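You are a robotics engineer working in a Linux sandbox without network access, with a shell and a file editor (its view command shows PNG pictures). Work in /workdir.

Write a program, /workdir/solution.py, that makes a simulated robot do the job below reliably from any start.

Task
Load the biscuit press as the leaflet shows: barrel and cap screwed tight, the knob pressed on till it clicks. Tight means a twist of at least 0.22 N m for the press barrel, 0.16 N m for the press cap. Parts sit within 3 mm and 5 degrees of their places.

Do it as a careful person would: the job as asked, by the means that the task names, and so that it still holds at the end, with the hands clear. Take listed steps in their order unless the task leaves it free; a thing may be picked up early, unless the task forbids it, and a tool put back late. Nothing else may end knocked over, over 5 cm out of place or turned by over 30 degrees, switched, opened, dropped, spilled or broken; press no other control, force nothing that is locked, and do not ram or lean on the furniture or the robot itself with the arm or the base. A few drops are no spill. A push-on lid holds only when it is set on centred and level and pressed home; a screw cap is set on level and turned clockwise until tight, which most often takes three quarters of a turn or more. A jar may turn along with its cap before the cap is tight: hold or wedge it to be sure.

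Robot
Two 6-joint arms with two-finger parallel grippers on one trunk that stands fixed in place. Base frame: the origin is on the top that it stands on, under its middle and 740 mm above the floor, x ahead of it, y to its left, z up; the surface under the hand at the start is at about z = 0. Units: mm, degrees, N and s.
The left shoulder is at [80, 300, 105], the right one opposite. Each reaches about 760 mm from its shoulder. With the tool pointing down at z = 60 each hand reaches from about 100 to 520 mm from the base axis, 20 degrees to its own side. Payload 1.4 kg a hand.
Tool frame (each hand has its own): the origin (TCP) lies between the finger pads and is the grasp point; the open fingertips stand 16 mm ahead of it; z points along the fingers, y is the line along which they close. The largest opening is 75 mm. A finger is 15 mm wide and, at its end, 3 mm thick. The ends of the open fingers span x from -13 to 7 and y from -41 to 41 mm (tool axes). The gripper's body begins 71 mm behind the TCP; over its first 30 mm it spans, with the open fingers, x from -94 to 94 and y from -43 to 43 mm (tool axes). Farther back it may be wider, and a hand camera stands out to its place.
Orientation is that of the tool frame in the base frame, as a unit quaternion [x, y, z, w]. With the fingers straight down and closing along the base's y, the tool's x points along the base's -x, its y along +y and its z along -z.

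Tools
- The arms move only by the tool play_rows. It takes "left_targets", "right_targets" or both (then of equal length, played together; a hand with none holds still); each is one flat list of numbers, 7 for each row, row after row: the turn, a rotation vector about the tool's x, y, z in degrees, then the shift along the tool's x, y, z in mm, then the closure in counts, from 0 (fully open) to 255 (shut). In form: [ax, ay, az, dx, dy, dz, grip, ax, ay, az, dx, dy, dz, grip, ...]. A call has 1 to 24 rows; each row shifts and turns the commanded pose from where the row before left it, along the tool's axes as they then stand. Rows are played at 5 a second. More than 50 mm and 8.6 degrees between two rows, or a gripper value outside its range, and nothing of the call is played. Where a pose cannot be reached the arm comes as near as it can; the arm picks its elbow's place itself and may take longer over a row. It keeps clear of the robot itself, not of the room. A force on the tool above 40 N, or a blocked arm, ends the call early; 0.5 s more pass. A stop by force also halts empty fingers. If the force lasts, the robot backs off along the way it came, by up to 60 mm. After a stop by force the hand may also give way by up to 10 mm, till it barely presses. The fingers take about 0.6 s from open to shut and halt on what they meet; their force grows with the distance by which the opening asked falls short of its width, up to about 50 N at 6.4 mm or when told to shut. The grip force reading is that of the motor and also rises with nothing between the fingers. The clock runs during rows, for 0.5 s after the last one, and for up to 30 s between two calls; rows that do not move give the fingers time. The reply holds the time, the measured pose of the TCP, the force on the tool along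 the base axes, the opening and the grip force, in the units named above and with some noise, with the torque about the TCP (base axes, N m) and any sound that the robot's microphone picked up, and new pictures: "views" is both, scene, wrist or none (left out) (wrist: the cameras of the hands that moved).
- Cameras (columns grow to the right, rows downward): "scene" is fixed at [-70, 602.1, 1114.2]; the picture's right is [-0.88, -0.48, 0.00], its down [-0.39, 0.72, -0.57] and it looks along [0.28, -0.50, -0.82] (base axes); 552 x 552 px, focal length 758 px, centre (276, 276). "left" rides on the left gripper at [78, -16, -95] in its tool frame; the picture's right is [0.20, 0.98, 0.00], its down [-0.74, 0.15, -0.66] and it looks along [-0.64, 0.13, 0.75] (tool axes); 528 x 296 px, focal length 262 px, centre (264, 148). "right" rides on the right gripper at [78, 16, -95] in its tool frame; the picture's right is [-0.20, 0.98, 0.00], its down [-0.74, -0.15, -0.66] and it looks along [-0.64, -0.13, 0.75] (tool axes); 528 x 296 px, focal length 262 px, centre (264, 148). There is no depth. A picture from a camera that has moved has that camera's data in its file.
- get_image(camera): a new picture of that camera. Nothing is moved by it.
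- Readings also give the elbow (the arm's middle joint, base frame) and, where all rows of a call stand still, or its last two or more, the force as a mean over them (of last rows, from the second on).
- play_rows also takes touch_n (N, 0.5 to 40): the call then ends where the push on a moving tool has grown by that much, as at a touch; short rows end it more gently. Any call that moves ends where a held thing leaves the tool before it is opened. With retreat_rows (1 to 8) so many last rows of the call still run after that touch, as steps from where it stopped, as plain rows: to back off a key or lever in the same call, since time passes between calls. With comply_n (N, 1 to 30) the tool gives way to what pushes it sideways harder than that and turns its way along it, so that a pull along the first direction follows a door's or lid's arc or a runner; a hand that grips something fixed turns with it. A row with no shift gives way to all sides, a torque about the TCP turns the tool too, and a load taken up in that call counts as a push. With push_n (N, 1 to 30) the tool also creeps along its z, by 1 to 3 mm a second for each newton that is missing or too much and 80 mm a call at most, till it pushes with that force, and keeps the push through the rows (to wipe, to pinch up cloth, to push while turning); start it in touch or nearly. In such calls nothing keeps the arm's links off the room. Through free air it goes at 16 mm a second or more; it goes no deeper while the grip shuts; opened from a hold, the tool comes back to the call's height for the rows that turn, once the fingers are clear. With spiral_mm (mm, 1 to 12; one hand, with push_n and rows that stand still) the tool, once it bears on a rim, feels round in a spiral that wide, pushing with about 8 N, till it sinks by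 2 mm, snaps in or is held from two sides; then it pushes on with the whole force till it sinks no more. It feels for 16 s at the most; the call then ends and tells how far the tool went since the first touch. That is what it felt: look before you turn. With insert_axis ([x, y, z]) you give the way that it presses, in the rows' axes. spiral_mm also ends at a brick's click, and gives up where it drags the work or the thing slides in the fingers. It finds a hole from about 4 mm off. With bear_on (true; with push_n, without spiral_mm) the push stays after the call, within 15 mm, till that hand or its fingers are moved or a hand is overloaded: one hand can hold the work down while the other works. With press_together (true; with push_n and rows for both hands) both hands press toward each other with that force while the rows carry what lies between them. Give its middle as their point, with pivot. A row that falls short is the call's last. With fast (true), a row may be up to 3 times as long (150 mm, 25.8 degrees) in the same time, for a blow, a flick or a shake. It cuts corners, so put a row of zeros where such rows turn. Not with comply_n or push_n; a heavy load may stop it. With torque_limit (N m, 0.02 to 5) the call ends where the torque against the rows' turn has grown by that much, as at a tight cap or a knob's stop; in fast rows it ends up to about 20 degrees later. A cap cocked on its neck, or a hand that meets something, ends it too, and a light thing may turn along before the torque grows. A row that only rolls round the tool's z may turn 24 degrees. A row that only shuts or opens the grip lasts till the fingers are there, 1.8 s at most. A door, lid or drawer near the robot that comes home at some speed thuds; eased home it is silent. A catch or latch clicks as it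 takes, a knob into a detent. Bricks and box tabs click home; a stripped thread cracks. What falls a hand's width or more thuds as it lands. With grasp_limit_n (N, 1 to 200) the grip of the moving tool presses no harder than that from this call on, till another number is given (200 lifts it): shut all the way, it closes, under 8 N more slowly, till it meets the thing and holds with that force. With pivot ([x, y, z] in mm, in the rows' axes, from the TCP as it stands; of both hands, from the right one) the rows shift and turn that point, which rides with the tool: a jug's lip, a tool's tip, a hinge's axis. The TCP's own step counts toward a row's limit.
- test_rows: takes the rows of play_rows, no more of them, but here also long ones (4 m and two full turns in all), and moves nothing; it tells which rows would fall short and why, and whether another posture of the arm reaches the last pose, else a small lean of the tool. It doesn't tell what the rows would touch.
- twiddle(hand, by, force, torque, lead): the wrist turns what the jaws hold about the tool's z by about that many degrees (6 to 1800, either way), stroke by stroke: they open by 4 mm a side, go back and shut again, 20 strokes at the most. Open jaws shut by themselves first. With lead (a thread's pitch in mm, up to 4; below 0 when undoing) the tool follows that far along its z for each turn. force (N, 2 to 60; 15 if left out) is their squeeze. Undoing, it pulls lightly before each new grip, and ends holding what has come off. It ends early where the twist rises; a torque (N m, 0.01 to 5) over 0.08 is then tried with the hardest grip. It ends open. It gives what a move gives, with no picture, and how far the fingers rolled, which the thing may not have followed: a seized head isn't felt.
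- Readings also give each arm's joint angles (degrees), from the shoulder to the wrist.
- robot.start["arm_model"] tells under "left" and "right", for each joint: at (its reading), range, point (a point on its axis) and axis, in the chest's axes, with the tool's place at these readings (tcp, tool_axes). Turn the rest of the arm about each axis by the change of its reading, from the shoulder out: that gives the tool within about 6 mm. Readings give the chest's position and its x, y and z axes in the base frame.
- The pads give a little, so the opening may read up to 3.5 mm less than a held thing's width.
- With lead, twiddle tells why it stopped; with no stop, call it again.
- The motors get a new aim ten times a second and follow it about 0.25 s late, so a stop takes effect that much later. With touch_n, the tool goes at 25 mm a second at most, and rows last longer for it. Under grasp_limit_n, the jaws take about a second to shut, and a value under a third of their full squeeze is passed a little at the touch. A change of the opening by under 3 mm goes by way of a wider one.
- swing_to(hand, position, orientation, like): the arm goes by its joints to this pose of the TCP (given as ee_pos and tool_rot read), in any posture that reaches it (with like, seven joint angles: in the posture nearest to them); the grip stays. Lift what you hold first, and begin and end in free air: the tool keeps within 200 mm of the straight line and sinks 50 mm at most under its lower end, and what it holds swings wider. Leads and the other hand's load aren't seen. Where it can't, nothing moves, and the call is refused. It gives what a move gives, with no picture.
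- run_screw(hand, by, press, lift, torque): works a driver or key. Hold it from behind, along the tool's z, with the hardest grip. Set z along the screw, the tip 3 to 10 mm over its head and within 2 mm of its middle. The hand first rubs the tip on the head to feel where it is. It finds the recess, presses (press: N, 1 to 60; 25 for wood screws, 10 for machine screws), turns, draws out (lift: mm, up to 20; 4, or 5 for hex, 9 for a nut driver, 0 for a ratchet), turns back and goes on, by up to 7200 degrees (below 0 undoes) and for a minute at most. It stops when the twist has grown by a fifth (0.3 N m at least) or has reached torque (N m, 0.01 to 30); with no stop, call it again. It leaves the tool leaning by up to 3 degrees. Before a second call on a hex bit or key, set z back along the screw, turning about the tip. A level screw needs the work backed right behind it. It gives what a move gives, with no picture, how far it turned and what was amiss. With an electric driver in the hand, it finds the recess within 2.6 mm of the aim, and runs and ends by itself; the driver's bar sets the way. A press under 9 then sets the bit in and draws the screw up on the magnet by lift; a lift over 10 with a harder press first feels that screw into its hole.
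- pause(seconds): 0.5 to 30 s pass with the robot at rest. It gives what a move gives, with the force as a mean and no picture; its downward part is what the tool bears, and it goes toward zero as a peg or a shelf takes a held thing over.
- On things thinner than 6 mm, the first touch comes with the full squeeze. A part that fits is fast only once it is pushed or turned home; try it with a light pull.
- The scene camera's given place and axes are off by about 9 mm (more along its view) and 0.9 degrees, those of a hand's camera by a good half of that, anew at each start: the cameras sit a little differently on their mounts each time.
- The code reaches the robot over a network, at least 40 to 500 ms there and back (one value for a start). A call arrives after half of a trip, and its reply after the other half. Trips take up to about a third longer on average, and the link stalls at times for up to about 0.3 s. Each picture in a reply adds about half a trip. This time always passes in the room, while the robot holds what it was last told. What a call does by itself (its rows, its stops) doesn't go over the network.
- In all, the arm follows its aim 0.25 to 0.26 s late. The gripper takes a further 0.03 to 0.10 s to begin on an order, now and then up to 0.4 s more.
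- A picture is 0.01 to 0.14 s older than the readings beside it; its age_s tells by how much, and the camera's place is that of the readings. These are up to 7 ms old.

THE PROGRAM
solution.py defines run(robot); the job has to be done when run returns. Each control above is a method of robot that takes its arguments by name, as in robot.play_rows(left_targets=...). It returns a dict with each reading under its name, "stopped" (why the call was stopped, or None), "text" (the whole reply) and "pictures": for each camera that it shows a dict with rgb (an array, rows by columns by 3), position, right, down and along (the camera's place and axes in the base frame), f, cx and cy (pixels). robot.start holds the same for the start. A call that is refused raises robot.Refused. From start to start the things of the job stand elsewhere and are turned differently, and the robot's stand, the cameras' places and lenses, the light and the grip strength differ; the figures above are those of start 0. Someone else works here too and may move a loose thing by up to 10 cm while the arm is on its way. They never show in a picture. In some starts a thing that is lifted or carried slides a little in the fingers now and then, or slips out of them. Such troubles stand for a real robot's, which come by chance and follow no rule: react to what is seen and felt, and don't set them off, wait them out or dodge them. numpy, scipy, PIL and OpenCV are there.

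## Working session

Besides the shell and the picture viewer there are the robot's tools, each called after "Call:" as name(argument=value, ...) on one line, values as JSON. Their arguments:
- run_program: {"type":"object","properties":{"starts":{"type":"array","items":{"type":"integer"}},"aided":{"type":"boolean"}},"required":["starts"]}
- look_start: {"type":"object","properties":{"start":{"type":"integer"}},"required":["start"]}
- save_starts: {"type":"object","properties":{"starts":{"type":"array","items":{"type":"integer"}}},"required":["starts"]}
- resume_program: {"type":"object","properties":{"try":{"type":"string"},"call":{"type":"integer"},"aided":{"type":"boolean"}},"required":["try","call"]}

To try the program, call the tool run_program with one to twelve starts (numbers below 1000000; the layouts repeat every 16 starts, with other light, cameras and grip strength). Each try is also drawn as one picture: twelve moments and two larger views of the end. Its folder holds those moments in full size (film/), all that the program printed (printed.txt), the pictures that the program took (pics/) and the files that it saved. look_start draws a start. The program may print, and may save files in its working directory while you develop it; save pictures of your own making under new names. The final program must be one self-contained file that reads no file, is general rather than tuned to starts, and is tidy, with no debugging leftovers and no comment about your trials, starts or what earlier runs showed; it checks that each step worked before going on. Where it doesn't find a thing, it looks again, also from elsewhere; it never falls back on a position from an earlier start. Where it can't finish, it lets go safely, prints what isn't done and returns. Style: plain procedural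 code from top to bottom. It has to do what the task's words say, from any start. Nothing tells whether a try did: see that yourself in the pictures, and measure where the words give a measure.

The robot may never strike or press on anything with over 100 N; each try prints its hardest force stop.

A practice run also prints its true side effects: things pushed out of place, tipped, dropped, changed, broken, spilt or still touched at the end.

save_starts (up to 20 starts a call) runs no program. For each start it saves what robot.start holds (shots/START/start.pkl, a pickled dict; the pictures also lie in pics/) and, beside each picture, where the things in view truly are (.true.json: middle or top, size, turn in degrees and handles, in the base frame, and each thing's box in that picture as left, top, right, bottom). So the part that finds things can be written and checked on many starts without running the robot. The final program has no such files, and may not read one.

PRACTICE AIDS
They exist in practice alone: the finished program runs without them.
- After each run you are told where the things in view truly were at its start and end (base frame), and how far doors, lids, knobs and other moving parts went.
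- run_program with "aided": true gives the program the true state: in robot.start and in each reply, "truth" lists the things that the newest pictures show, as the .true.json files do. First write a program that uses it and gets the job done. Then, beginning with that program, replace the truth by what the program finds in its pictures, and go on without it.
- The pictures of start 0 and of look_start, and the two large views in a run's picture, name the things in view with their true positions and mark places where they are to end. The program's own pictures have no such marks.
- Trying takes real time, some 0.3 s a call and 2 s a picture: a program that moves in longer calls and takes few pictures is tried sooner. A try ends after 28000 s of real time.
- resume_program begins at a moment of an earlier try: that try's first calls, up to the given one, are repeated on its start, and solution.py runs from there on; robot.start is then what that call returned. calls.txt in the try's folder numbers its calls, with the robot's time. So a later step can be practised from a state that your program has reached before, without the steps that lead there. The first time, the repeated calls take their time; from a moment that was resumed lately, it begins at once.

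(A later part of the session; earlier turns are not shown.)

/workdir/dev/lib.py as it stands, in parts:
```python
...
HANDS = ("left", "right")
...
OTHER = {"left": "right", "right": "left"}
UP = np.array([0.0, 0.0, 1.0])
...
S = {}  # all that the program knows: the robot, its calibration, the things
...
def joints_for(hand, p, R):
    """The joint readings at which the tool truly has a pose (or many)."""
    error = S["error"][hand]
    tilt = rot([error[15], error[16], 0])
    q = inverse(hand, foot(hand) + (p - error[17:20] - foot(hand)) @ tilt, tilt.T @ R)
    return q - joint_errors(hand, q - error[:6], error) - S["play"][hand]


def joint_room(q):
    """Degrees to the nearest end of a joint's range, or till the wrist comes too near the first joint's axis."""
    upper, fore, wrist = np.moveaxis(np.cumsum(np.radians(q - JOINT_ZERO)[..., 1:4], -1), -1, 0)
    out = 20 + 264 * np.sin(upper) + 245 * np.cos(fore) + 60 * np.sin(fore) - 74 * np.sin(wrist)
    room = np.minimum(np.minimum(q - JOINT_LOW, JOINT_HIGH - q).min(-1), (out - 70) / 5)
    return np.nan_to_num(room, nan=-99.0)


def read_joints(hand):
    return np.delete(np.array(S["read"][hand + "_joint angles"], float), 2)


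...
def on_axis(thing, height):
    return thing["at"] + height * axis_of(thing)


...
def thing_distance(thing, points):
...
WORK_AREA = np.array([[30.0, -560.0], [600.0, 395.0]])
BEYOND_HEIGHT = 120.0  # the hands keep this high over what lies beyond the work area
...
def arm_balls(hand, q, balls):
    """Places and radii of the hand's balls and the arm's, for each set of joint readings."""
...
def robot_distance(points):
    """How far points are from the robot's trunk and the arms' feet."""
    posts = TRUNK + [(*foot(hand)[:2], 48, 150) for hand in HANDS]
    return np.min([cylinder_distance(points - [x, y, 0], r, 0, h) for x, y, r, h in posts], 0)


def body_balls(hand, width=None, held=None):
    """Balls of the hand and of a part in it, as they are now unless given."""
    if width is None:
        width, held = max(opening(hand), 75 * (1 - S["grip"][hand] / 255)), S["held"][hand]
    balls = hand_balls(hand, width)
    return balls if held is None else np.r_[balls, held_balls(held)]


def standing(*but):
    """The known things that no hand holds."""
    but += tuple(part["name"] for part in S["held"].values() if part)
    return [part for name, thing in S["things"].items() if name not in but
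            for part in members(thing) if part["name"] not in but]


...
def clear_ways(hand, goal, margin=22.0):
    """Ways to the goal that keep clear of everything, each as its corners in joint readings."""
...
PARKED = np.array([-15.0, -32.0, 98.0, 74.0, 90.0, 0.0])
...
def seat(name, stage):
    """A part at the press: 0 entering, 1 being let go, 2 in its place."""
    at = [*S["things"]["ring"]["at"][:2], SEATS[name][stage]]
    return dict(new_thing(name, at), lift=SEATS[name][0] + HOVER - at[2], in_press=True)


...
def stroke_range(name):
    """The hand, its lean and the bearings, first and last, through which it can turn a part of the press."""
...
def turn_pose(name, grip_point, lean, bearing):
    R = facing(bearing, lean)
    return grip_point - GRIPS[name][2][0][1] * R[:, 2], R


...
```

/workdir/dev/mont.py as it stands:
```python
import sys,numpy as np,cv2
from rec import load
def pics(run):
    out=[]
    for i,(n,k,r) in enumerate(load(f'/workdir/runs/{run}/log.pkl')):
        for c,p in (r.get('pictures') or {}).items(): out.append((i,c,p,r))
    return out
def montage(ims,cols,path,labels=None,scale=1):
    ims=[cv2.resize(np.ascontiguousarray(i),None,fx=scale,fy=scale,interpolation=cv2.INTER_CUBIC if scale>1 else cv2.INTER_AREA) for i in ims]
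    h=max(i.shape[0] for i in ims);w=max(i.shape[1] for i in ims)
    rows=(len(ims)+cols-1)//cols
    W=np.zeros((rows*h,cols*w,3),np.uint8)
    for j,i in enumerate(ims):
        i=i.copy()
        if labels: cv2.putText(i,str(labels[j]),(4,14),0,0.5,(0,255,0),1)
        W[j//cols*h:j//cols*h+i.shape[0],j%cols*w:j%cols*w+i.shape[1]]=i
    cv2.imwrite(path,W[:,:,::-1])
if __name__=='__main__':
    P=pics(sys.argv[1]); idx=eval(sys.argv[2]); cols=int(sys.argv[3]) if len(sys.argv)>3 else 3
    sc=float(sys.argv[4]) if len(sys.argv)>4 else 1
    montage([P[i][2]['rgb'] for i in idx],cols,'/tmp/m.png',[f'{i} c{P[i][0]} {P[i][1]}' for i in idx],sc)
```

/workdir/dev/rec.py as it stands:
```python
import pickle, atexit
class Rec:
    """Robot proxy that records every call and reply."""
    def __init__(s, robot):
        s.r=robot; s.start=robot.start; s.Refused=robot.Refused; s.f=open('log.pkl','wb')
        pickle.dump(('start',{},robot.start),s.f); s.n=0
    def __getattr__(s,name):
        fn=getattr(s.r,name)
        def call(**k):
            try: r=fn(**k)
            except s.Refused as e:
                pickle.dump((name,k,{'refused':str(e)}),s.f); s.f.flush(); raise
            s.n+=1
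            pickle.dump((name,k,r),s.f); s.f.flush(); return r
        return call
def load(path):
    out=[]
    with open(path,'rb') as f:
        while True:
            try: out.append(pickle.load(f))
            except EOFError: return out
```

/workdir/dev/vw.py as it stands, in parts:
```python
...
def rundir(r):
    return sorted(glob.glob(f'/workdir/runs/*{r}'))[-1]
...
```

```bash
cd /workdir/src; cat 80_screw.py 90_run.py; cd ../dev; cat trace.py go.py rs.py lg.py build.py
```

```text
# ----------------------------------------------------------------- screwing

# The twist (N m) at which turning ends, well over what is asked, and the push (N) that keeps the ring from turning along.
TIGHT = {"barrel": (0.33, 27.0), "cap": (0.26, 23.0)}
PITCH = 3.0
RUN_IN = 540.0  # degrees that are turned with a light push


def stroke_range(name):
    """The hand, its lean and the bearings, first and last, through which it can turn a part of the press."""
    height, depth = GRIPS[name][2][0]
    best = (0,)
    for hand, lean in product(HANDS, (0, 10, 20, 30)):
        bearings = bearing_of(S["things"]["ring"]["at"] - foot(hand)) + np.arange(100, -101, -4)
        R = np.array([facing(bearing, lean) for bearing in bearings])
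        fit = np.ones(len(R), bool)
        for stage in (1, 2):
            q = joints_for(hand, on_axis(seat(name, stage), height) - depth * R[:, :, 2], R)
            fit &= joint_room(q) > 8
            if fit.any():
                fit[fit] = clearance(hand, q[fit], hand_balls(hand, 75), standing(name)) > 3
        for run in np.split(np.arange(len(R)), np.flatnonzero(~fit)):
            run = run[fit[run]]
            if len(run) > 8 and len(run) - lean > best[0] - 40:
                best = (len(run) - lean + 40, hand, lean, bearings[run[0]], bearings[run[-1]])
    if len(best) == 1:
        raise Trouble("no hand can turn the %s where the press stands" % name)
    return best[1:]


def turn_pose(name, grip_point, lean, bearing):
    R = facing(bearing, lean)
    return grip_point - GRIPS[name][2][0][1] * R[:, 2], R


def swing(hand, name, grip_point, lean, start, end, push=0.0, pace=7.5, **options):
    """Turn the hand about the press's axis; the bearing that it gets to, and whether a twist stopped it."""
    bearings = np.linspace(start, end, int(abs(end - start) / pace) + 2)
    poses = [aim_for(hand, *turn_pose(name, grip_point, lean, bearing), push) for bearing in bearings]
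    play({hand: rows_through(hand, poses[:1], 5)})
    reply = play({hand: rows_through(hand, poses[1:], 40)}, **options)
    R, mean = tool(hand)[1], (start + end) / 2
    reached = mean + (bearing_of(np.cross(R[:, 1], UP)) - mean + 180) % 360 - 180
    return reached, "torque" in (reply["stopped"] or "")


def tighten(name):
    """Screw a part down stroke by stroke, pushing the press onto the table so that its ring stays put."""
    twist, push = TIGHT[name]
    hand, lean, first, last = stroke_range(name)
    grip_point, bearing = on_axis(seat(name, 1), GRIPS[name][2][0][0]), (first + last) / 2
    turned, stops = (SEATS[name][1] - S["press"][name]["at"][2]) / PITCH * 360, 0
    grip_point[2] -= turned / 360 * PITCH
    park(OTHER[hand])
    S["grip"][hand] = counts(75)
    travel(hand, joints_for(hand, *turn_pose(name, grip_point + 38 * UP, lean + 10, bearing)))
    see_press([look(hand)])
    grip_point[:2] = S["things"]["ring"]["at"][:2]
    move(hand, *turn_pose(name, grip_point, lean, bearing), 8)
    while stops < 2:
        if turned > 1500:
            raise Trouble("the %s does not get tight" % name)
        swing(hand, name, grip_point, lean, bearing, first)
        settle(hand, *turn_pose(name, grip_point, lean, first), 0.8)
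        set_jaws(hand, 0, grasp_limit_n=200)
        if abs(opening(hand) - GRIPS[name][0] + 1) > 3.5:
            raise Trouble("the fingers did not close on the %s" % name)
        bearing, stopped = first, True
        while stopped and stops < 2 and bearing > last + 15:
            start, hard = bearing, turned > RUN_IN or stops > 0
            bearing, stopped = swing(hand, name, grip_point, lean, start, last, push if hard else 9.0, torque_limit=twist)
            turned += start - bearing
            stops = stops * (start - bearing < 15) + 1 if stopped else 0
        if stops == 2:
            bearing, _ = swing(hand, name, grip_point, lean, bearing, bearing - 12, push, 3.0)
        move(hand, *turn_pose(name, grip_point, lean, bearing), 5)
        set_jaws(hand, 75)
        height = SEATS[name][2] if stops == 2 else max(SEATS[name][1] - turned / 360 * PITCH, SEATS[name][2])
        S["press"][name], grip_point[2] = new_thing(name, height * UP), height + GRIPS[name][2][0][0]
    swing(hand, name, grip_point, lean, bearing, (first + last) / 2)
    move(hand, *turn_pose(name, grip_point + 38 * UP, lean + 10, (first + last) / 2), 12)
    if not is_seated(name, 2):
        raise Trouble("the %s is tight but not down" % name)


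# ------------------------------------------------------------ the whole job

TRIES = 7


def survey():
    """Calibrate the arms on a first look over the table, and find all things."""
    rise_from_start()
    views = survey_views()
    calibrate(views)
    find_boards(views)
    find_leaflet(views)
    for name in COLOUR_OF:
        parts = find_part(name, views)
        if parts and parts[0]["fit"] > 0.25:
            S["things"][name] = parts[0]


def holder(name):
    return next((hand for hand, part in S["held"].items() if part and part["name"] == name), None)


def put_in_place(name):
    """Bring a part to its place, by way of the table if it has to be grasped anew."""
    for _ in range(4):
        hand = holder(name)
        if hand is None:
            move_plan = next_move(locate(name))
            hand, goal = move_plan["hand"], move_plan["goal"]
            take(move_plan)
        else:
            goal = goal_for_held(hand)
        if goal.get("in_press"):
            insert(hand, name)
            if is_seated(name, 1 if name in TIGHT else 2, [look(camera) for camera in HANDS]):
                return
            S["things"][name] = seat(name, 1)
            del S["press"][name]
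            raise Trouble("the %s does not sit right" % name)
        set_down(hand, goal)
        if name == "ring" and angle(axis_of(locate(name)), UP) < 5:
            return
    raise Trouble("the %s does not get to its place" % name)


def table_goal(hand):
    """The best way to set the held part down on the table."""
    held = S["held"][hand]
    goals = table_goals(held["name"], [0], 4) + [dict(goal, cost=10) for goal in table_goals(held["name"], [90], 3)]
    return min(goals, key=lambda goal: pose_costs(hand, held, goal).min())


def goal_for_held(hand):
    """Where a part goes that is still in the hand after a mishap: to its place if it can, else to the table."""
    held = S["held"][hand]
    if held["name"] != "ring" and held.get("tries", 0) < 3:
        park(hand)
        locate("ring")
        if pose_costs(hand, held, seat(held["name"], 1)).min() < np.inf:
            return seat(held["name"], 1)
    return table_goal(hand)


def back_off():
    """After a mishap, take the hands out of touch with everything."""
    for hand in HANDS:
        p, R = tool(hand)
        if S["held"][hand] is None and S["grip"][hand] == 255 and opening(hand) > 3:
            move(hand, p, R)
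            set_jaws(hand, min(opening(hand) + 20, 75))
        if clearance(hand, read_joints(hand), body_balls(hand), standing())[0] < 15:
            way = UP if S["held"][hand] else -R[:, 2]
            for far in (45, 25, 10):
                if joint_room(joints_for(hand, p + far * way, R)) > 0:
                    move(hand, p + far * way, R, 10)
                    break


def keep_trying(step, name):
    for attempt in range(TRIES):
        try:
            if attempt:
                back_off()
            return step(name)
        except Trouble as trouble:
            print("Trying again, for", trouble)
    raise Trouble("the %s could not be fitted" % name)


def clear_hand(hand):
    """Set down what the hand holds and take it out of the way."""
    for _ in range(3):
        try:
            back_off()
            if S["held"][hand]:
                set_down(hand, table_goal(hand))
            return park(hand)
        except Trouble as trouble:
            print("The %s hand is not clear yet, for %s" % (hand, trouble))


def run(robot):
    begin(robot)
    done = []
    try:
        survey()
        for name in ORDER:
            keep_trying(put_in_place, name)
            if name in TIGHT:
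                keep_trying(tighten, name)
            done.append(name)
        print("The press is loaded.")
    except Trouble as trouble:
        print("Given up, for %s. Not done: %s." % (trouble, ", ".join(ORDER[len(done):])))
    for hand in HANDS:
        clear_hand(hand)
# ---- development tracing: wraps the program's functions, logs to dev.txt
import functools,traceback
def desc(t): return f"{t['name']} {t['at'].round(1)} tilt {angle(axis_of(t),UP):.1f}@{bearing_of(axis_of(t)):.0f} fit {t.get('fit',0):.2f}"
def _wrap(name,before=None,after=None):
    f=globals()[name]
    def g(*a,**k):
        if before: before(*a,**k)
        r=f(*a,**k)
        if after: after(r,*a,**k)
        return r
    globals()[name]=g
def _seen(v,hand):
    S['nv']=S.get('nv',-1)+1;v['i']=S['nv'];keep(v)
def _ids(V): return [f"{v['i']}{v['hand'][0]}"+('!' if v.get('located',99)<20 else '') for v in V]
def _called(r,name,**k):
    ex=[l for l in r.get('text','').split('\n') if l.strip() and not l.startswith(('left_','right_','chest','time_s','left joints','right joints'))]
    if ex: log('   robot:',' / '.join(ex)[:200])
def _held(hand): 
    h=S['held'][hand];return f"held {h['at'].round(1)} lean {np.degrees(np.arctan2(-axis_of(h)[0],-axis_of(h)[2])):.1f} y{np.degrees(axis_of(h)[1]):.1f} fit {h.get('fit',0):.2f}"
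def _st(hand):
    o=f"F {np.array(S['read'][hand+'_wrist_force'])} Tz {S['read'][hand+'_ft_torque'][2]} w {opening(hand)}"
    if S['held'][hand] and 'ring' in S['things']: o+=f" foot {(placed(S['held'][hand],*tool(hand))['at']-S['things']['ring']['at']*[1,1,0]).round(1)}"
    return o
def _save(tag):
    pickle.dump({k:v for k,v in S.items() if k not in('robot',)},open(f"S_{S['robot'].n}.pkl",'wb'));log('=====',tag,f"t={S['read']['time_s']:.0f} real={time.time()-T0:.0f}")
T0=time.time()
_wrap('look',after=_seen)
_wrap('call',after=_called)
_wrap('survey',after=lambda r:[log(' ',desc(t)) for t in S['things'].values()])
_wrap('best_fits',after=lambda r,g,V,*a:'map' in S and len(V)!=16 and r and log('  best_fits',_ids(V)[:4],desc(r[0]),'| next',[(round(angle(axis_of(c),UP)),round(c['fit'],2)) for c in r[1:] if angle(axis_of(c),axis_of(r[0]))>18 or norm(middle(c)-middle(r[0]))>10][:2]))
_wrap('next_move',after=lambda m,part:log('  move',m['hand'],f"cost {m['cost']:.1f} lean {np.degrees(np.arctan2(-axis_of(m['held'])[0],-axis_of(m['held'])[2])):.0f} world {angle(m['R'][:,2],-UP):.0f}",'to','press' if m['goal'].get('in_press') else desc(m['goal'])))
_wrap('see_again',after=lambda r,part,V:log('   again',_ids(V),r['name'],f"fit {r['fit']:.2f} d",(middle(r)-middle(part)).round(1)))
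_wrap('see_held',after=lambda r,hand,V:log('   in hand',_ids(V),_held(hand)))
_wrap('lower',after=lambda r,hand,g,R,h:log('   lowered',h,_st(hand)))
_wrap('line_up',after=lambda r,hand,*a:log('   lined up',_st(hand),'goal',(r[0]['at']-S['things']['ring']['at']).round(1)))
_wrap('press_home',after=lambda r,hand,*a:log('   pressed',_st(hand)))
_wrap('seated_error',after=lambda r,name,h,V:log('   seated',_ids(V),name,f'{r:.2f}',desc(S['last_fit']),'ring',S['things']['ring']['at'].round(1)))
_wrap('fit_thing',after=lambda r,*a,**k:S.update(last_fit=r))
_wrap('swing',after=lambda r,hand,name,g,lean,a,b,push=0,*x,**k:push and log(f'   swing {hand} lean {lean} push {push} turned {a-r[0]:.0f} of {a-b:.0f} stop {r[1]} z {tool(hand)[0][2]:.1f}',_st(hand)))
_wrap('put_in_place',before=lambda name:_save('put '+name))
_wrap('tighten',before=lambda name:_save('tighten '+name))
_Trouble=Trouble
class Trouble(_Trouble):
    def __init__(s,m): super().__init__(m);log('TROUBLE',m,'<',' '.join(f.name for f in traceback.extract_stack()[-2:3:-1] if f.name!='g'),'fit %.2f'%S.get('last_fit',{}).get('fit',0))
_run=run
def run(robot):
    _run(Rec(robot));log('END',f"t={S['read']['time_s']:.0f} real={time.time()-T0:.0f}")
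def resume(robot,path):
    S.clear();S.update(pickle.load(open(path,'rb')));S['robot']=Rec(robot);S['robot'].n=int(path.split('_')[-1][:-4]);S['read'].update({k:v for k,v in robot.start.items() if k!='pictures'});S['nv']=-1
TRIES=3
"""go.py RUN CALL FIRSTSTEP [LASTSTEP] [extra.py]: build a solution that resumes; steps like disc, barrel, barrel+ (tighten)"""
import sys,subprocess
from vw import rundir
run,call,first=sys.argv[1:4];last=sys.argv[4] if len(sys.argv)>4 else 'knob'
open('/tmp/res.py','w').write(f'''
def run(robot):
    resume(robot,"{rundir(run)}/S_{call}.pkl")
    steps=[n+t for n in ORDER for t in (('','+') if n in TIGHT else ('',))]
    try:
        for s in steps[steps.index("{first}"):steps.index("{last}")+1]:
            keep_trying(tighten if s[-1]=='+' else put_in_place,s.rstrip('+'))
    except _Trouble as t: print("GIVEN UP",t)
    else: _save('end')
    log('END',f"t={{S['read']['time_s']:.0f}} real={{time.time()-T0:.0f}}")
''')
subprocess.run(['python3','build.py','trace.py','/tmp/res.py']+sys.argv[5:])
"""rs.py RUNPREFIX: short report of troubles"""
import sys,glob,re
for d in sorted(glob.glob(f'/workdir/runs/{sys.argv[1]}*')):
    L=open(d+'/dev.txt').read().split('\n');print('---',d.split('/')[-1],L[-2][:40],'|',' '.join(re.sub(r'.*move (.)\w+ cost (\S+) lean (\S+) world (\S+) to (\w+).*',lambda m:f"{m[1]}{m[3]}"+('' if m[5]=='press' else '>t'),l) for l in L if '  move ' in l))
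    n=0
    for i,l in enumerate(L):
        if 'TROUBLE' in l or 'robot:' in l and not re.search('torque grew|every row|heard: (thud|snap)$|fall short',l):
            n+=1
            if n<=int((sys.argv+[3])[2]): print('  ',l.replace(' keep_trying run','').replace('put_in_place','')[:190])
"""lg.py RUN a b hand: readings of calls"""
import sys,numpy as np
from vw import *
L=load(rundir(sys.argv[1])+'/log.pkl');off=sum(1 for _ in open(rundir(sys.argv[1])+'/calls.txt'))-len(L)+1
h={'l':'left','r':'right'}[sys.argv[4]]
for i in range(int(sys.argv[2]),int(sys.argv[3])+1):
    n,k,r=L[i-off]
    if n=='get_image': print(i,'img',k['camera']);continue
    t=np.array(k.get(h+'_targets',[])).reshape(-1,7)
    print(i,len(t),t[:,:6].sum(0).round(1) if len(t) else '',t[-1,6].round() if len(t) else '',{a:b for a,b in k.items() if 'targets' not in a},r[h+'_ee_pos'],'F',r[h+'_wrist_force'],'w',r[h+'_width'],'q',np.delete(r[h+'_joint angles'],2).round().astype(int),r['stopped'] or '')
"""build.py [experiment.py] : join src/*.py (+ an experiment that redefines run) into solution.py; always also dev/lib.py"""
import sys,glob
code=''.join(open(f).read() for f in sorted(glob.glob('/workdir/src/*.py')))
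open('/workdir/dev/lib.py','w').write(code)
if len(sys.argv)>1 and sys.argv[1]=='lib': sys.exit()
if len(sys.argv)>1:
    code+='\n\n'+open('/workdir/dev/devhead.py').read()+''.join('\n'+open(a).read() for a in sys.argv[1:])
open('/workdir/solution.py','w').write(code)
```

```bash
cd /workdir/dev; python3 rs.py 028 12
```

```text
--- 028_start51 [252] END t=403 real=439 | l-0>t l-0>t l-0 r20
   [50]    robot: stopped in row 9 (left hand): the held thing left the tool; the commanded pose is now the measured one
   [50] TROUBLE the ring slipped out of the fingers < check_hold play try_travel travel bring set_down  fit 0.52
   [78]    robot: stops so far: 1, the hardest at 40 N / stopped in row 1 (left hand): the force on the tool passed its limit at 40 N (the readings are from after the stop); the commanded pose 
   [79]    robot: stops so far: 1, the hardest at 40 N
   [82]    robot: stops so far: 1, the hardest at 40 N
   [84]    robot: stops so far: 1, the hardest at 40 N
   [85]    robot: stops so far: 1, the hardest at 40 N
   [86]    robot: stops so far: 1, the hardest at 40 N
   [87]    robot: stops so far: 1, the hardest at 40 N
   [88]    robot: stops so far: 1, the hardest at 40 N
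   [89]    robot: stops so far: 1, the hardest at 40 N
   [91]    robot: stops so far: 1, the hardest at 40 N
--- 028_start52 [184] END t=288 real=342 | r10>t r10>t l-0 r20
   [48] TROUBLE the ring slipped out of the fingers < check_hold play move take  fit 0.58
   [49]    robot: stopped in row 2 (right hand): the held thing left the tool; the commanded pose is now the measured one
   [181] TROUBLE the left arm has no free way < travel tighten fit 0.44
   [184] TROUBLE the left arm has no free way < travel tighten fit 0.44
   [184] TROUBLE the left arm has no free way < travel tighten fit 0.44
   [184] TROUBLE the barrel could not be fitted < fit 0.44
   [184] TROUBLE the left arm has no free way < travel park clear_hand run fit 0.44
   [184] TROUBLE the left arm has no free way < travel park clear_hand run fit 0.44
   [184] TROUBLE the left arm has no free way < travel park clear_hand run fit 0.44
--- 028_start53 [142] END t=276 real=294 | l-0>t l-0 l-0 l-0
   [82]    robot: stopped in row 3 (left hand): the held thing left the tool; the commanded pose is now the measured one
   [82] TROUBLE the disc slipped out of the fingers < check_hold play move take  fit 0.48
   [104]    robot: stopped in row 6 (left hand): the held thing left the tool; the commanded pose is now the measured one
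   [104] TROUBLE the disc slipped out of the fingers < check_hold play try_travel travel bring insert  fit 0.46
   [137]    robot: stopped in row 11 (left hand): the held thing left the tool; the commanded pose is now the measured one
   [137] TROUBLE the disc slipped out of the fingers < check_hold play try_travel travel bring insert  fit 0.49
   [137] TROUBLE the disc could not be fitted < fit 0.49
--- 028_start54 [290] END t=532 real=511 | l-0>t l-0 r20 r40 r40 r40
   [191] TROUBLE the barrel is tight but not down < tighten fit 0.34
   [231] TROUBLE the right arm has no free way < travel take  fit 0.12
   [256] TROUBLE the plain roll is not where it was < see_again take  fit 0.11
   [282] TROUBLE the plain roll is not where it was < see_again take  fit 0.11
   [282] TROUBLE the plain roll could not be fitted < fit 0.11
--- 028_start55 [484] END t=797 real=823 | l-0>t l-0 l-60 l-50 l20 r30 l30 r30
--- 028_start56 [259] END t=459 real=496 | r-0>t l10 r90>t r-40
   [247] TROUBLE the right arm has no free way < travel park go_to_look look_around is_seated tighten fit 0.36
   [250] TROUBLE the right arm has no free way < travel tighten fit 0.36
   [253] TROUBLE the right arm has no free way < travel tighten fit 0.36
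   [253] TROUBLE the barrel could not be fitted < fit 0.36
   [257] TROUBLE the right arm has no free way < travel park clear_hand run fit 0.36
   [258] TROUBLE the right arm has no free way < travel park clear_hand run fit 0.36
   [259] TROUBLE the right arm has no free way < travel park clear_hand run fit 0.36
```

```bash
cd /workdir/src; cat 30_table.py | sed -n 150,279p; cat ../dev/devhead.py; cat ../dev/vw.py
```

```text
    if agree is None or agree.sum() < 8:
        return None
    pairs = pairs[agree.ravel() > 0]
    return pairs[:, :2] + MAP_ORIGIN, pairs[:, 2:] + MAP_ORIGIN


def table_rays(view, places):
    return (np.c_[places, np.zeros(len(places))] - view["c"]) @ view["R"]


def table_hits(view, directions):
    """Where rays meet the table, and how that moves with the camera's pose."""
    d = directions @ view["R"].T
    d = d * (-view["c"][2] / d[:, 2:])
    shift = np.concatenate([np.tile(np.eye(2), (len(d), 1, 1)), -d[:, :2, None] / d[:, 2:, None]], 2)
    turn = shift @ np.stack([np.cross(e, d) for e in np.eye(3)], 2)
    return view["c"][:2] + d[:, :2], np.concatenate([shift, turn], 2)


def adjust_arms(views, matches):
    """Fit both arms' errors so that all views agree on the table's speckle."""
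    n = len(ERROR_MEAN)
    prior = block_diag(*[S["prior"][hand][1] for hand in HANDS], np.diag(np.tile(PLAY_SPREAD, len(views)) ** -2.0))
    mean = np.concatenate([S["prior"][hand][0] for hand in HANDS] + [np.zeros(6 * len(views))])
    columns = [np.r_[HANDS.index(v["hand"]) * n + np.arange(n), 2 * n + 6 * k + np.arange(6)]
               for k, v in enumerate(views)]
    for width in (8.0, 3.0, 1.0, 0.4, 0.3):
        x = np.concatenate([S["error"][hand] for hand in HANDS] + [v["play"] for v in views])
        H, g = prior.copy(), prior @ (x - mean)
        slopes = [pose_slopes(v) for v in views]
        for a, b, rays_a, rays_b in matches:
            (hit_a, Ja), (hit_b, Jb) = table_hits(views[a], rays_a), table_hits(views[b], rays_b)
            miss = hit_a - hit_b
            J = np.concatenate([Ja, -Jb], 2)
            J[:, :, [2, 8]] -= miss[:, :, None] / (views[a]["c"][2] + views[b]["c"][2])
            weight = 1 / (width ** 2 + (miss ** 2).sum(1))
            chain = np.zeros((12, len(x)))
            chain[:6, columns[a]], chain[6:, columns[b]] = slopes[a], slopes[b]
            H += chain.T @ np.einsum("n,nai,naj->ij", weight, J, J) @ chain
            g += chain.T @ np.einsum("n,nai,na->i", weight, J, miss)
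        x = x - np.linalg.solve(H, g)
        for k, hand in enumerate(HANDS):
            S["error"][hand] = x[k * n:(k + 1) * n]
        for view, column in zip(views, columns):
            view["play"] = x[column[-6:]]
            place_view(view)
    doubt = np.linalg.inv(H)
    S["doubt"] = {hand: doubt[k * n:(k + 1) * n, k * n:(k + 1) * n] for k, hand in enumerate(HANDS)}


def calibrate(views):
    """Calibrate the arms on overlapping views, and map the table's speckle."""
    for reach, partners in ((45, 3), (20, 5), (4, 8)):
        for hand in HANDS:
            calibrate_mount(hand, [v for v in views if v["hand"] == hand and v["opening"] < 2])
        for view in views:
            place_view(view)
        flat = [flatten(v) for v in views]
        seen = np.array([(w[::4, ::4] > 0).ravel() for _, w in flat], np.float32)
        shared = seen @ seen.T * 16 * (1 - np.eye(len(views)))
        pairs = {tuple(sorted((a, int(b)))) for a in range(len(views))
                 for b in np.argsort(-shared[a])[:partners] if shared[a, b] > 5000}
        matches = []
        for a, b in sorted(pairs):
            found = match_speckle(flat[a], flat[b], reach)
            if found:
                matches.append((a, b, table_rays(views[a], found[0]), table_rays(views[b], found[1])))
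        adjust_arms(views, matches)
    S["map"] = [np.zeros(MAP_SHAPE, np.float32), np.zeros(MAP_SHAPE, np.float32)]
    for view in views:
        add_to_map(view)
    return sum(views[a]["hand"] != views[b]["hand"] for a, b, _, _ in matches)


def add_to_map(view):
    texture, weight = flatten(view)
    total = S["map"][1] + weight
    S["map"] = [(S["map"][0] * S["map"][1] + texture * weight) / np.maximum(total, 1e-6), total]


def locate_view(view):
    """Correct a view's pose, and with it the arm's calibration, on the mapped speckle."""
    hand, n = view["hand"], len(ERROR_MEAN)
    flat = flatten(view)
    found = match_speckle(flat, S["map"], 6) or match_speckle(flat, S["map"], 20)
    view["located"] = 0 if found is None else len(found[0])
    if found is None:
        view["play"] = S["play"][hand].copy()
        place_view(view)
        return
    directions = table_rays(view, found[0])
    before = np.r_[S["error"][hand], np.zeros(6)]
    prior = np.diag(np.r_[np.zeros(n), (1.5 * PLAY_SPREAD) ** -2])
    prior[:n, :n] = np.linalg.inv(S["doubt"][hand])
    slopes = pose_slopes(view)
    for width in (2.0, 0.6, 0.4):
        x = np.r_[S["error"][hand], view["play"]]
        hit, J = table_hits(view, directions)
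        miss, J = hit - found[1], J @ slopes
        weight = 1 / (width ** 2 + (miss ** 2).sum(1))
        H = prior + np.einsum("n,nai,naj->ij", weight, J, J)
        x = x - np.linalg.solve(H, prior @ (x - before) + np.einsum("n,nai,na->i", weight, J, miss))
        S["error"][hand], view["play"] = x[:n], x[n:]
        place_view(view)
    S["doubt"][hand] = np.linalg.inv(H)[:n, :n]
    S["play"][hand] = view["play"].copy()
    if view["located"] > 25:
        add_to_map(view)


def look(hand):
    """A new picture from a hand's camera, with the camera's true pose."""
    view = new_view(hand, S["robot"].get_image(camera=hand)["pictures"][hand])
    if "map" in S:
        locate_view(view)
    view["held"] = [placed(part, *tool(holder)) for holder, part in S["held"].items() if part]
    return view


def begin(robot):
    S.clear()
    S.update(robot=robot, read=dict(robot.start), things={}, press={}, mount={}, aim={}, prior={}, grey={},
             held=dict.fromkeys(HANDS), grip=dict.fromkeys(HANDS, 0.0),
             play={hand: np.zeros(6) for hand in HANDS}, lag={hand: np.zeros(6) for hand in HANDS},
             error={hand: ERROR_MEAN.copy() for hand in HANDS}, barred={hand: [] for hand in HANDS},
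             chance=np.random.default_rng(0))
    for hand in HANDS:
        c, R = picture_pose(robot.start["pictures"][hand])
        p, tool_R = S["aim"][hand] = read_pose(hand)
        S["mount"][hand] = (tool_R.T @ (c - p), tool_R.T @ R)
import sys, time, pickle
sys.path.insert(0,'/workdir/dev')
from rec import Rec
np.set_printoptions(precision=2,suppress=True,linewidth=200)
_log=None
def log(*a):
    global _log
    if _log is None: _log=open('dev.txt','w')
    print(f"[{getattr(S.get('robot'),'n',0)}]",*a,file=_log,flush=True)
_views=None
def keep(view,tag=''):
    global _views
    if _views is None: _views=open('views.pkl','wb')
    v={k:view[k] for k in ('hand','rgb','q','read','opening','play','K','c','R','p','tool','located','other','held') if k in view}
    v['tag']=tag; v['call']=S['robot'].n; v['truth']=S['read'].get('truth')
    pickle.dump(v,_views); _views.flush()
import sys,glob,numpy as np,cv2
from rec import load
from mont import montage
def rundir(r):
    return sorted(glob.glob(f'/workdir/runs/*{r}'))[-1]
def views(run): return load(rundir(run)+'/views.pkl')
def gam(im,g=0.7): return (255*(im/255.)**g).astype(np.uint8)
if __name__=='__main__':
    V=views(sys.argv[1])
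    if len(sys.argv)==2:
        print(' '.join(f"{i}:{v['hand'][0]}:{v['tag']}" for i,v in enumerate(V)));sys.exit()
    idx=[i%len(V) for i in eval(sys.argv[2])]; cols=int(sys.argv[3]) if len(sys.argv)>3 else 3
    sc=float(sys.argv[4]) if len(sys.argv)>4 else 1
    montage([gam(V[i]['rgb']) for i in idx],cols,'/tmp/m.png',[f"{i} c{V[i]['call']} {V[i]['hand'][0]} {V[i]['tag']}" for i in idx],sc)
```

```bash
cd /workdir/dev; sed -i 's/^    ex=\[l for l in r.get(.text.,..).split(.\\n.) if l.strip() and not l.startswith((/&"stops so far",/' trace.py; grep -n "stops so far" trace.py | head -2; for s in 52 56; do echo == $s; grep -v "stops so far" ../runs/028_start$s/dev.txt | tail -42 | cut -c1-220 | head -34; done
```

```text
16:    ex=[l for l in r.get('text','').split('\n') if l.strip() and not l.startswith(("stops so far",'left_','right_','chest','time_s','left joints','right joints'))]
== 52
[119]    in hand ['37l', '38r'] held [-1.4 -0.2 11.3] lean -1.5 y-0.1 fit 0.48
[119]    again ['37l', '38r'] ring fit 0.61 d [-0.2  0.2  0.1]
[128]    in hand ['39l', '40r'] held [-1.1 -0.  11. ] lean -1.7 y-0.3 fit 0.52
[128]    again ['39l', '40r'] ring fit 0.62 d [ 0.1 -0.   0.1]
[129]    lined up F [-0.1  0.2 -0.1] Tz 0.02 w 48.5 foot [-0.2  0.1 38.1] goal [ 0.   0.  33.6]
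[130]    lowered 34 F [ 0.2  0.  -0.1] Tz 0.0 w 48.5 foot [ 0.3  0.1 35.9]
[135]    again ['41l', '42r'] ring fit 0.67 d [-0.1  0.1  0.2]
[135]    seated ['41l', '42r'] disc 0.11 disc [170.3  60.4  15.9] tilt 0.5@-75 fit 0.45 ring [171.1  60.    0.6]
[135] ===== put barrel t=215 real=279
[136]    robot: every row is in reach
[138]    robot: every row is in reach
[141]    robot: every row is in reach
[144]   best_fits ['43r', '44r'] barrel [ 387.8 -282.3   -0.1] tilt 0.1@-41 fit 0.49 | next [(180, 0.25), (90, 0.09)]
[144]   move right cost 0.7 lean 20 world 20 to press
[145]    robot: every row is in reach
[147]    again ['45r'] barrel fit 0.45 d [-0.2 -0.   0.1]
[149]    again ['46r'] barrel fit 0.44 d [-0.1  0.1  0.1]
[153]    again ['47r'] barrel fit 0.37 d [-0.1  0.   0.1]
[156]    in hand ['48r'] held [26.  -0.3 76.6] lean 20.2 y0.2 fit 0.35
[157]    robot: every row is in reach
[160]    robot: every row is in reach
[163]    in hand ['50l', '51r'] held [26.  -0.1 76.9] lean 19.8 y0.1 fit 0.42
[163]    again ['50l', '51r'] ring fit 0.51 d [0.5 0.3 0.2]
[167]    in hand ['52l', '53r'] held [25.8 -0.  77. ] lean 20.0 y0.1 fit 0.41
[167]    again ['52l', '53r'] ring fit 0.47 d [-0.3 -0.8 -0.2]
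[172]    lined up F [-0.5 -0.1  0. ] Tz -0.01 w 51.2 foot [ 0.2  0.4 34.4] goal [ 0.   0.  23.3]
[173]    lowered 24 F [-0.1  2.7  0.1] Tz 0.03 w 51.2 foot [-0.7  1.  25.9]
[178]    again ['54l', '55r'] ring fit 0.47 d [ 0.2  0.  -0.5]
[178]    seated ['54l', '55r'] barrel 0.10 barrel [171.5  60.5  23.8] tilt 0.4@-105 fit 0.44 ring [171.5  59.6   0.1]
[178] ===== tighten barrel t=272 real=332
[179]    robot: every row is in reach
[181] TROUBLE the left arm has no free way < travel tighten keep_trying run fit 0.44
[182] ===== tighten barrel t=284 real=339
[183]    robot: every row is in reach
== 56
[153]    robot: every row is in reach
[156]    robot: every row is in reach
[159]    again ['45r'] barrel fit 0.36 d [ 0.5 -0.7  0.5]
[161]    again ['46r'] barrel fit 0.31 d [-0.2  0.1 -0. ]
[166]    again ['47r'] barrel fit 0.31 d [-0.6  0.4 -0.3]
[169]    in hand ['48r'] held [-51.1   0.2  64.5] lean -40.4 y-0.4 fit 0.33
[170]    robot: every row is in reach
[174]    robot: every row is in reach
[177]    in hand ['50l', '51r'] held [-51.2  -0.2  65.2] lean -39.7 y-0.2 fit 0.47
[177]    again ['50l', '51r'] ring fit 0.49 d [ 0.3 -0.5  0.1]
[181]    in hand ['52l', '53r'] held [-51.4  -0.5  65.5] lean -39.7 y0.1 fit 0.48
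[181]    again ['52l', '53r'] ring fit 0.47 d [-0.2  0.1 -0. ]
[184]    lined up F [ 0.7  0.4 -0.2] Tz -0.01 w 50.8 foot [ 0.5 -0.  33.4] goal [ 0.   0.  23.2]
[186]    lowered 24 F [-0.1  0.4  0.6] Tz -0.01 w 50.8 foot [-1.5 -0.7 24.3]
[191]    again ['54l', '55r'] ring fit 0.50 d [ 0.6 -2.4 -0.6]
[191]    seated ['54l', '55r'] barrel 0.03 barrel [207.5 -52.2  23.9] tilt 0.1@51 fit 0.48 ring [207.7 -52.1   0.3]
[191] ===== tighten barrel t=314 real=369
[192]    robot: every row is in reach
[194]    robot: every row is in reach
[196]    again ['56r'] ring fit 0.36 d [-0.3 -0.1  0.1]
[204]    swing right lean 0 push 9.0 turned 199 of 200 stop False z 120.2 F [ 0.2 -0.2  8.1] Tz 0.03 w 51.0
[216]    swing right lean 0 push 9.0 turned 199 of 200 stop False z 119.8 F [0.3 0.9 8.5] Tz 0.04 w 51.1
[226]    swing right lean 0 push 9.0 turned 199 of 200 stop False z 117.3 F [-0.8  1.8  8.3] Tz 0.07 w 51.3
[234]    robot: stopped in row 20 (right hand): the torque grew by the amount asked; the commanded pose is now the measured one
[234]    swing right lean 0 push 27.0 turned 139 of 200 stop True z 117.5 F [ 0.2 -1.1  0. ] Tz 0.05 w 51.1
[236]    robot: stopped in row 3 (right hand): the torque grew by the amount asked; the commanded pose is now the measured one
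[236]    swing right lean 0 push 27.0 turned 12 of 61 stop True z 116.8 F [-0.3  0.2 -0.3] Tz -0.01 w 51.1
[238]    swing right lean 0 push 27.0 turned 9 of 12 stop False z 113.2 F [-5.2 -1.3 22.8] Tz 0.4 w 51.1
[244]    robot: every row is in reach
[247] TROUBLE the right arm has no free way < travel park go_to_look look_around is_seated tighten keep_trying run fit 0.36
[248] ===== tighten barrel t=439 real=482
[249]    robot: every row is in reach
[250] TROUBLE the right arm has no free way < travel tighten keep_trying run fit 0.36
[251] ===== tighten barrel t=444 real=486
```

```bash
cd /workdir/dev; python3 build.py lib; cat > t13.py <<'E'
import sys,pickle,numpy as np
import lib
from lib import *
from vw import rundir
np.set_printoptions(precision=1,suppress=True,linewidth=200)
def loadS(run,call):
    S.clear();S.update(pickle.load(open(rundir(run)+f'/S_{call}.pkl','rb')))
def why(hand,q,balls=None):
    balls=body_balls(hand) if balls is None else balls
    points,radii=arm_balls(hand,q[None],balls);points=points[0]
    beyond = np.maximum(WORK_AREA[0] - points[..., :2], points[..., :2] - WORK_AREA[1]).max(-1)
    g={'table':points[:,2],'beyond':np.maximum(points[:,2]-BEYOND_HEIGHT,-beyond),'robot':robot_distance(points)-10}
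    for t in standing(): g[t['name']]=thing_distance(t,points)
    theirs,sizes=arm_balls(OTHER[hand],read_joints(OTHER[hand])[None],body_balls(OTHER[hand]))
    g['other']=(cdist(points,theirs[0])-sizes).min(1)-15
    o=sorted((float((v-radii).min()),k,int(np.argmin(v-radii))-len(radii)) for k,v in g.items())[:3]
    return q.round(),'room %.0f'%joint_room(q),[(round(a),b,c) for a,b,c in o]
if __name__=='__main__':
  for run,call in (('028_start52',182),('028_start56',248)):
    loadS(run,call)
    print(run,S['barred'],S['things']['ring']['at'])
    for h in HANDS: print(h,why(h,read_joints(h)))
    hand,lean,first,last=stroke_range('barrel');print(hand,lean,first,last)
    gp=on_axis(seat('barrel',1),95);S['grip'][hand]=0
    q=joints_for(hand,*turn_pose('barrel',gp+38*UP,lean+10,(first+last)/2))
    print('goal',why(hand,q)); print('park',why(hand,PARKED))
    print(len(list(islice(clear_ways(hand,q),5))),len(list(islice(clear_ways(hand,PARKED),5))))
E
OMP_NUM_THREADS=1 python3 t13.py
```

```text
028_start52 {'left': [], 'right': []} [171.5  59.6   0.1]
left (array([ 18., -16., 107.,  78.,  77., -56.]), 'room 10', [(26, 'robot', -8), (66, 'beyond', -8), (128, 'barrel', -138)])
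right (array([-12., -32.,  90.,  83.,  92.,   2.]), 'room 5', [(15, 'robot', -8), (55, 'beyond', -8), (175, 'table', -8)])
left 0 34.892382108215045 -165.10761789178497
goal (array([67., -0., 95., 71., 89.,  1.]), 'room 17', [(15, 'barrel', -225), (32, 'robot', -8), (72, 'beyond', -8)])
park (array([-15., -32.,  98.,  74.,  90.,   0.]), 'room 11', [(11, 'robot', -8), (51, 'beyond', -8), (171, 'table', -8)])
0 0
028_start56 {'left': [], 'right': []} [207.4 -52.2   0.3]
left (array([-16., -32.,  88.,  84.,  90.,  -0.]), 'room 4', [(15, 'robot', -8), (55, 'beyond', -8), (175, 'table', -8)])
right (array([ 53., -20., 124.,  74.,  75., -86.]), 'room 14', [(20, 'barrel', -162), (26, 'robot', -8), (52, 'beyond', -111)])
right 0 159.26135371933822 -40.7386462806618
goal (array([58.,  5., 90., 76., 88., -6.]), 'room 12', [(19, 'barrel', -225), (34, 'robot', -8), (74, 'beyond', -8)])
park (array([-15., -32.,  98.,  74.,  90.,   0.]), 'room 11', [(14, 'robot', -8), (53, 'beyond', -8), (173, 'table', -8)])
0 0
```

```bash
cd /workdir/dev; python3 lg.py 028_start52 172 182 r 2>&1 | cut -c1-200; python3 lg.py 028_start56 191 196 l 2>&1 | cut -c1-200; python3 lg.py 028_start56 238 248 l 2>&1 | cut -c1-200
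```

```text
172 1 [ 0.  -0.  -0.   0.5  0.3  0.2] 255.0 {} [185.9, 52.4, 114.4] F [-0.5, -0.1, 0.0] w 51.2 q [70 14 92 55 89 -6] 
173 3 [-0.   0.   0.   3.3  0.1  9.4] 255.0 {} [185.0, 52.7, 105.9] F [-0.1, 2.7, 0.1] w 51.2 q [71 14 94 53 89 -6] 
174 1 [-0.  -0.2 -0.  -1.2  0.8 -1.6] 255.0 {} [185.4, 52.5, 105.9] F [-0.2, -0.4, -1.3] w 51.2 q [70 14 94 53 89 -6] 
175 1 [0. 0. 0. 0. 0. 0.] 3.0 {} [185.4, 52.6, 105.8] F [0.2, 0.7, -0.6] w 74.2 q [71 14 94 53 89 -6] 
176 4 [ -0.    0.    0.    0.4   0.3 -44.9] 3.0 {} [181.4, 38.9, 147.4] F [-0.4, -0.2, -1.0] w 74.2 q [70 10 88 61 89 -6] 
177 img left
178 img right
Traceback (most recent call last):
  File "/workdir/dev/lg.py", line 10, in <module>
    print(i,len(t),t[:,:6].sum(0).round(1) if len(t) else '',t[-1,6].round() if len(t) else '',{a:b for a,b in k.items() if 'targets' not in a},r[h+'_ee_pos'],'F',r[h+'_wrist_force'],'w',r[h+'_width']
                                                                                                                                                ~^^^^^^^^^^^^^
KeyError: 'right_ee_pos'
191 img right
Traceback (most recent call last):
  File "/workdir/dev/lg.py", line 10, in <module>
    print(i,len(t),t[:,:6].sum(0).round(1) if len(t) else '',t[-1,6].round() if len(t) else '',{a:b for a,b in k.items() if 'targets' not in a},r[h+'_ee_pos'],'F',r[h+'_wrist_force'],'w',r[h+'_width']
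                                                                                                                                                ~^^^^^^^^^^^^^
KeyError: 'left_ee_pos'
238 0   {} [252.9, 352.3, 268.2] F [-1.0, 0.7, 0.0] w 74.5 q [-15 -32  99  74  90   0] 
239 0   {} [252.9, 352.3, 268.2] F [0.2, -0.4, 0.7] w 74.5 q [-15 -32  99  74  90   0] 
240 0   {} [252.9, 352.3, 268.2] F [0.0, 0.0, -0.6] w 74.5 q [-15 -32  99  74  90   0] 
241 0   {} [252.9, 352.3, 268.2] F [-0.1, 0.2, 0.0] w 74.5 q [-15 -32  99  74  90   0] 
242 0   {} [252.9, 352.3, 268.1] F [-0.3, -0.3, -0.1] w 74.5 q [-15 -32  99  74  90   0] 
243 0   {} [252.9, 352.3, 268.1] F [0.2, 0.9, -0.5] w 74.5 q [-15 -32  99  74  90   0] 
Traceback (most recent call last):
  File "/workdir/dev/lg.py", line 10, in <module>
    print(i,len(t),t[:,:6].sum(0).round(1) if len(t) else '',t[-1,6].round() if len(t) else '',{a:b for a,b in k.items() if 'targets' not in a},r[h+'_ee_pos'],'F',r[h+'_wrist_force'],'w',r[h+'_width']
                                                                                                                                                ~^^^^^^^^^^^^^
KeyError: 'left_ee_pos'
```

```bash
cd /workdir/dev; sed -i "s/    if n=='get_image': print(i,'img',k\['camera'\]);continue/    if n=='get_image': print(i,'img',k['camera']);continue\n    if n=='test_rows': print(i,'test',r['text'][:150]);continue/" lg.py; python3 lg.py 028_start52 179 182 r 2>&1 | cut -c1-200; python3 lg.py 028_start56 244 248 l 2>&1 | cut -c1-200
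```

```text
179 test every row is in reach
180 24 [  63.    13.1   41.3  102.6 -368.2 -147.9] 3.0 {} [313.9, -311.3, 259.8] F [-0.5, 0.2, -1.2] w 74.2 q [  9 -10  84  82 108   0] 
181 9 [ -7.9 -10.8  21.8  50.9 -41.9 -20.4] 3.0 {} [254.7, -349.4, 267.5] F [0.7, 0.4, -0.3] w 74.2 q [-14 -32  99  73  91   1] 
182 5 [  0.    0.   -0.1   0.9   1.6 -43.3] 3.0 {} [229.7, -340.4, 299.3] F [0.4, -0.4, -0.6] w 74.2 q [-12 -32  90  83  92   2] 
244 test every row is in reach
245 0   {} [252.9, 352.3, 268.1] F [-0.1, -0.6, 0.6] w 74.5 q [-15 -32  99  74  90   0] 
246 0   {} [252.9, 352.3, 268.1] F [-1.4, 0.0, -0.2] w 74.5 q [-15 -32  99  74  90   0] 
247 img right
248 5 [ -0.    0.4  -0.1   2.5   0.2 -43.9] 0.0 {} [223.1, 345.2, 301.1] F [-0.1, 0.9, -1.4] w 74.5 q [-16 -32  88  84  90   0] 
```

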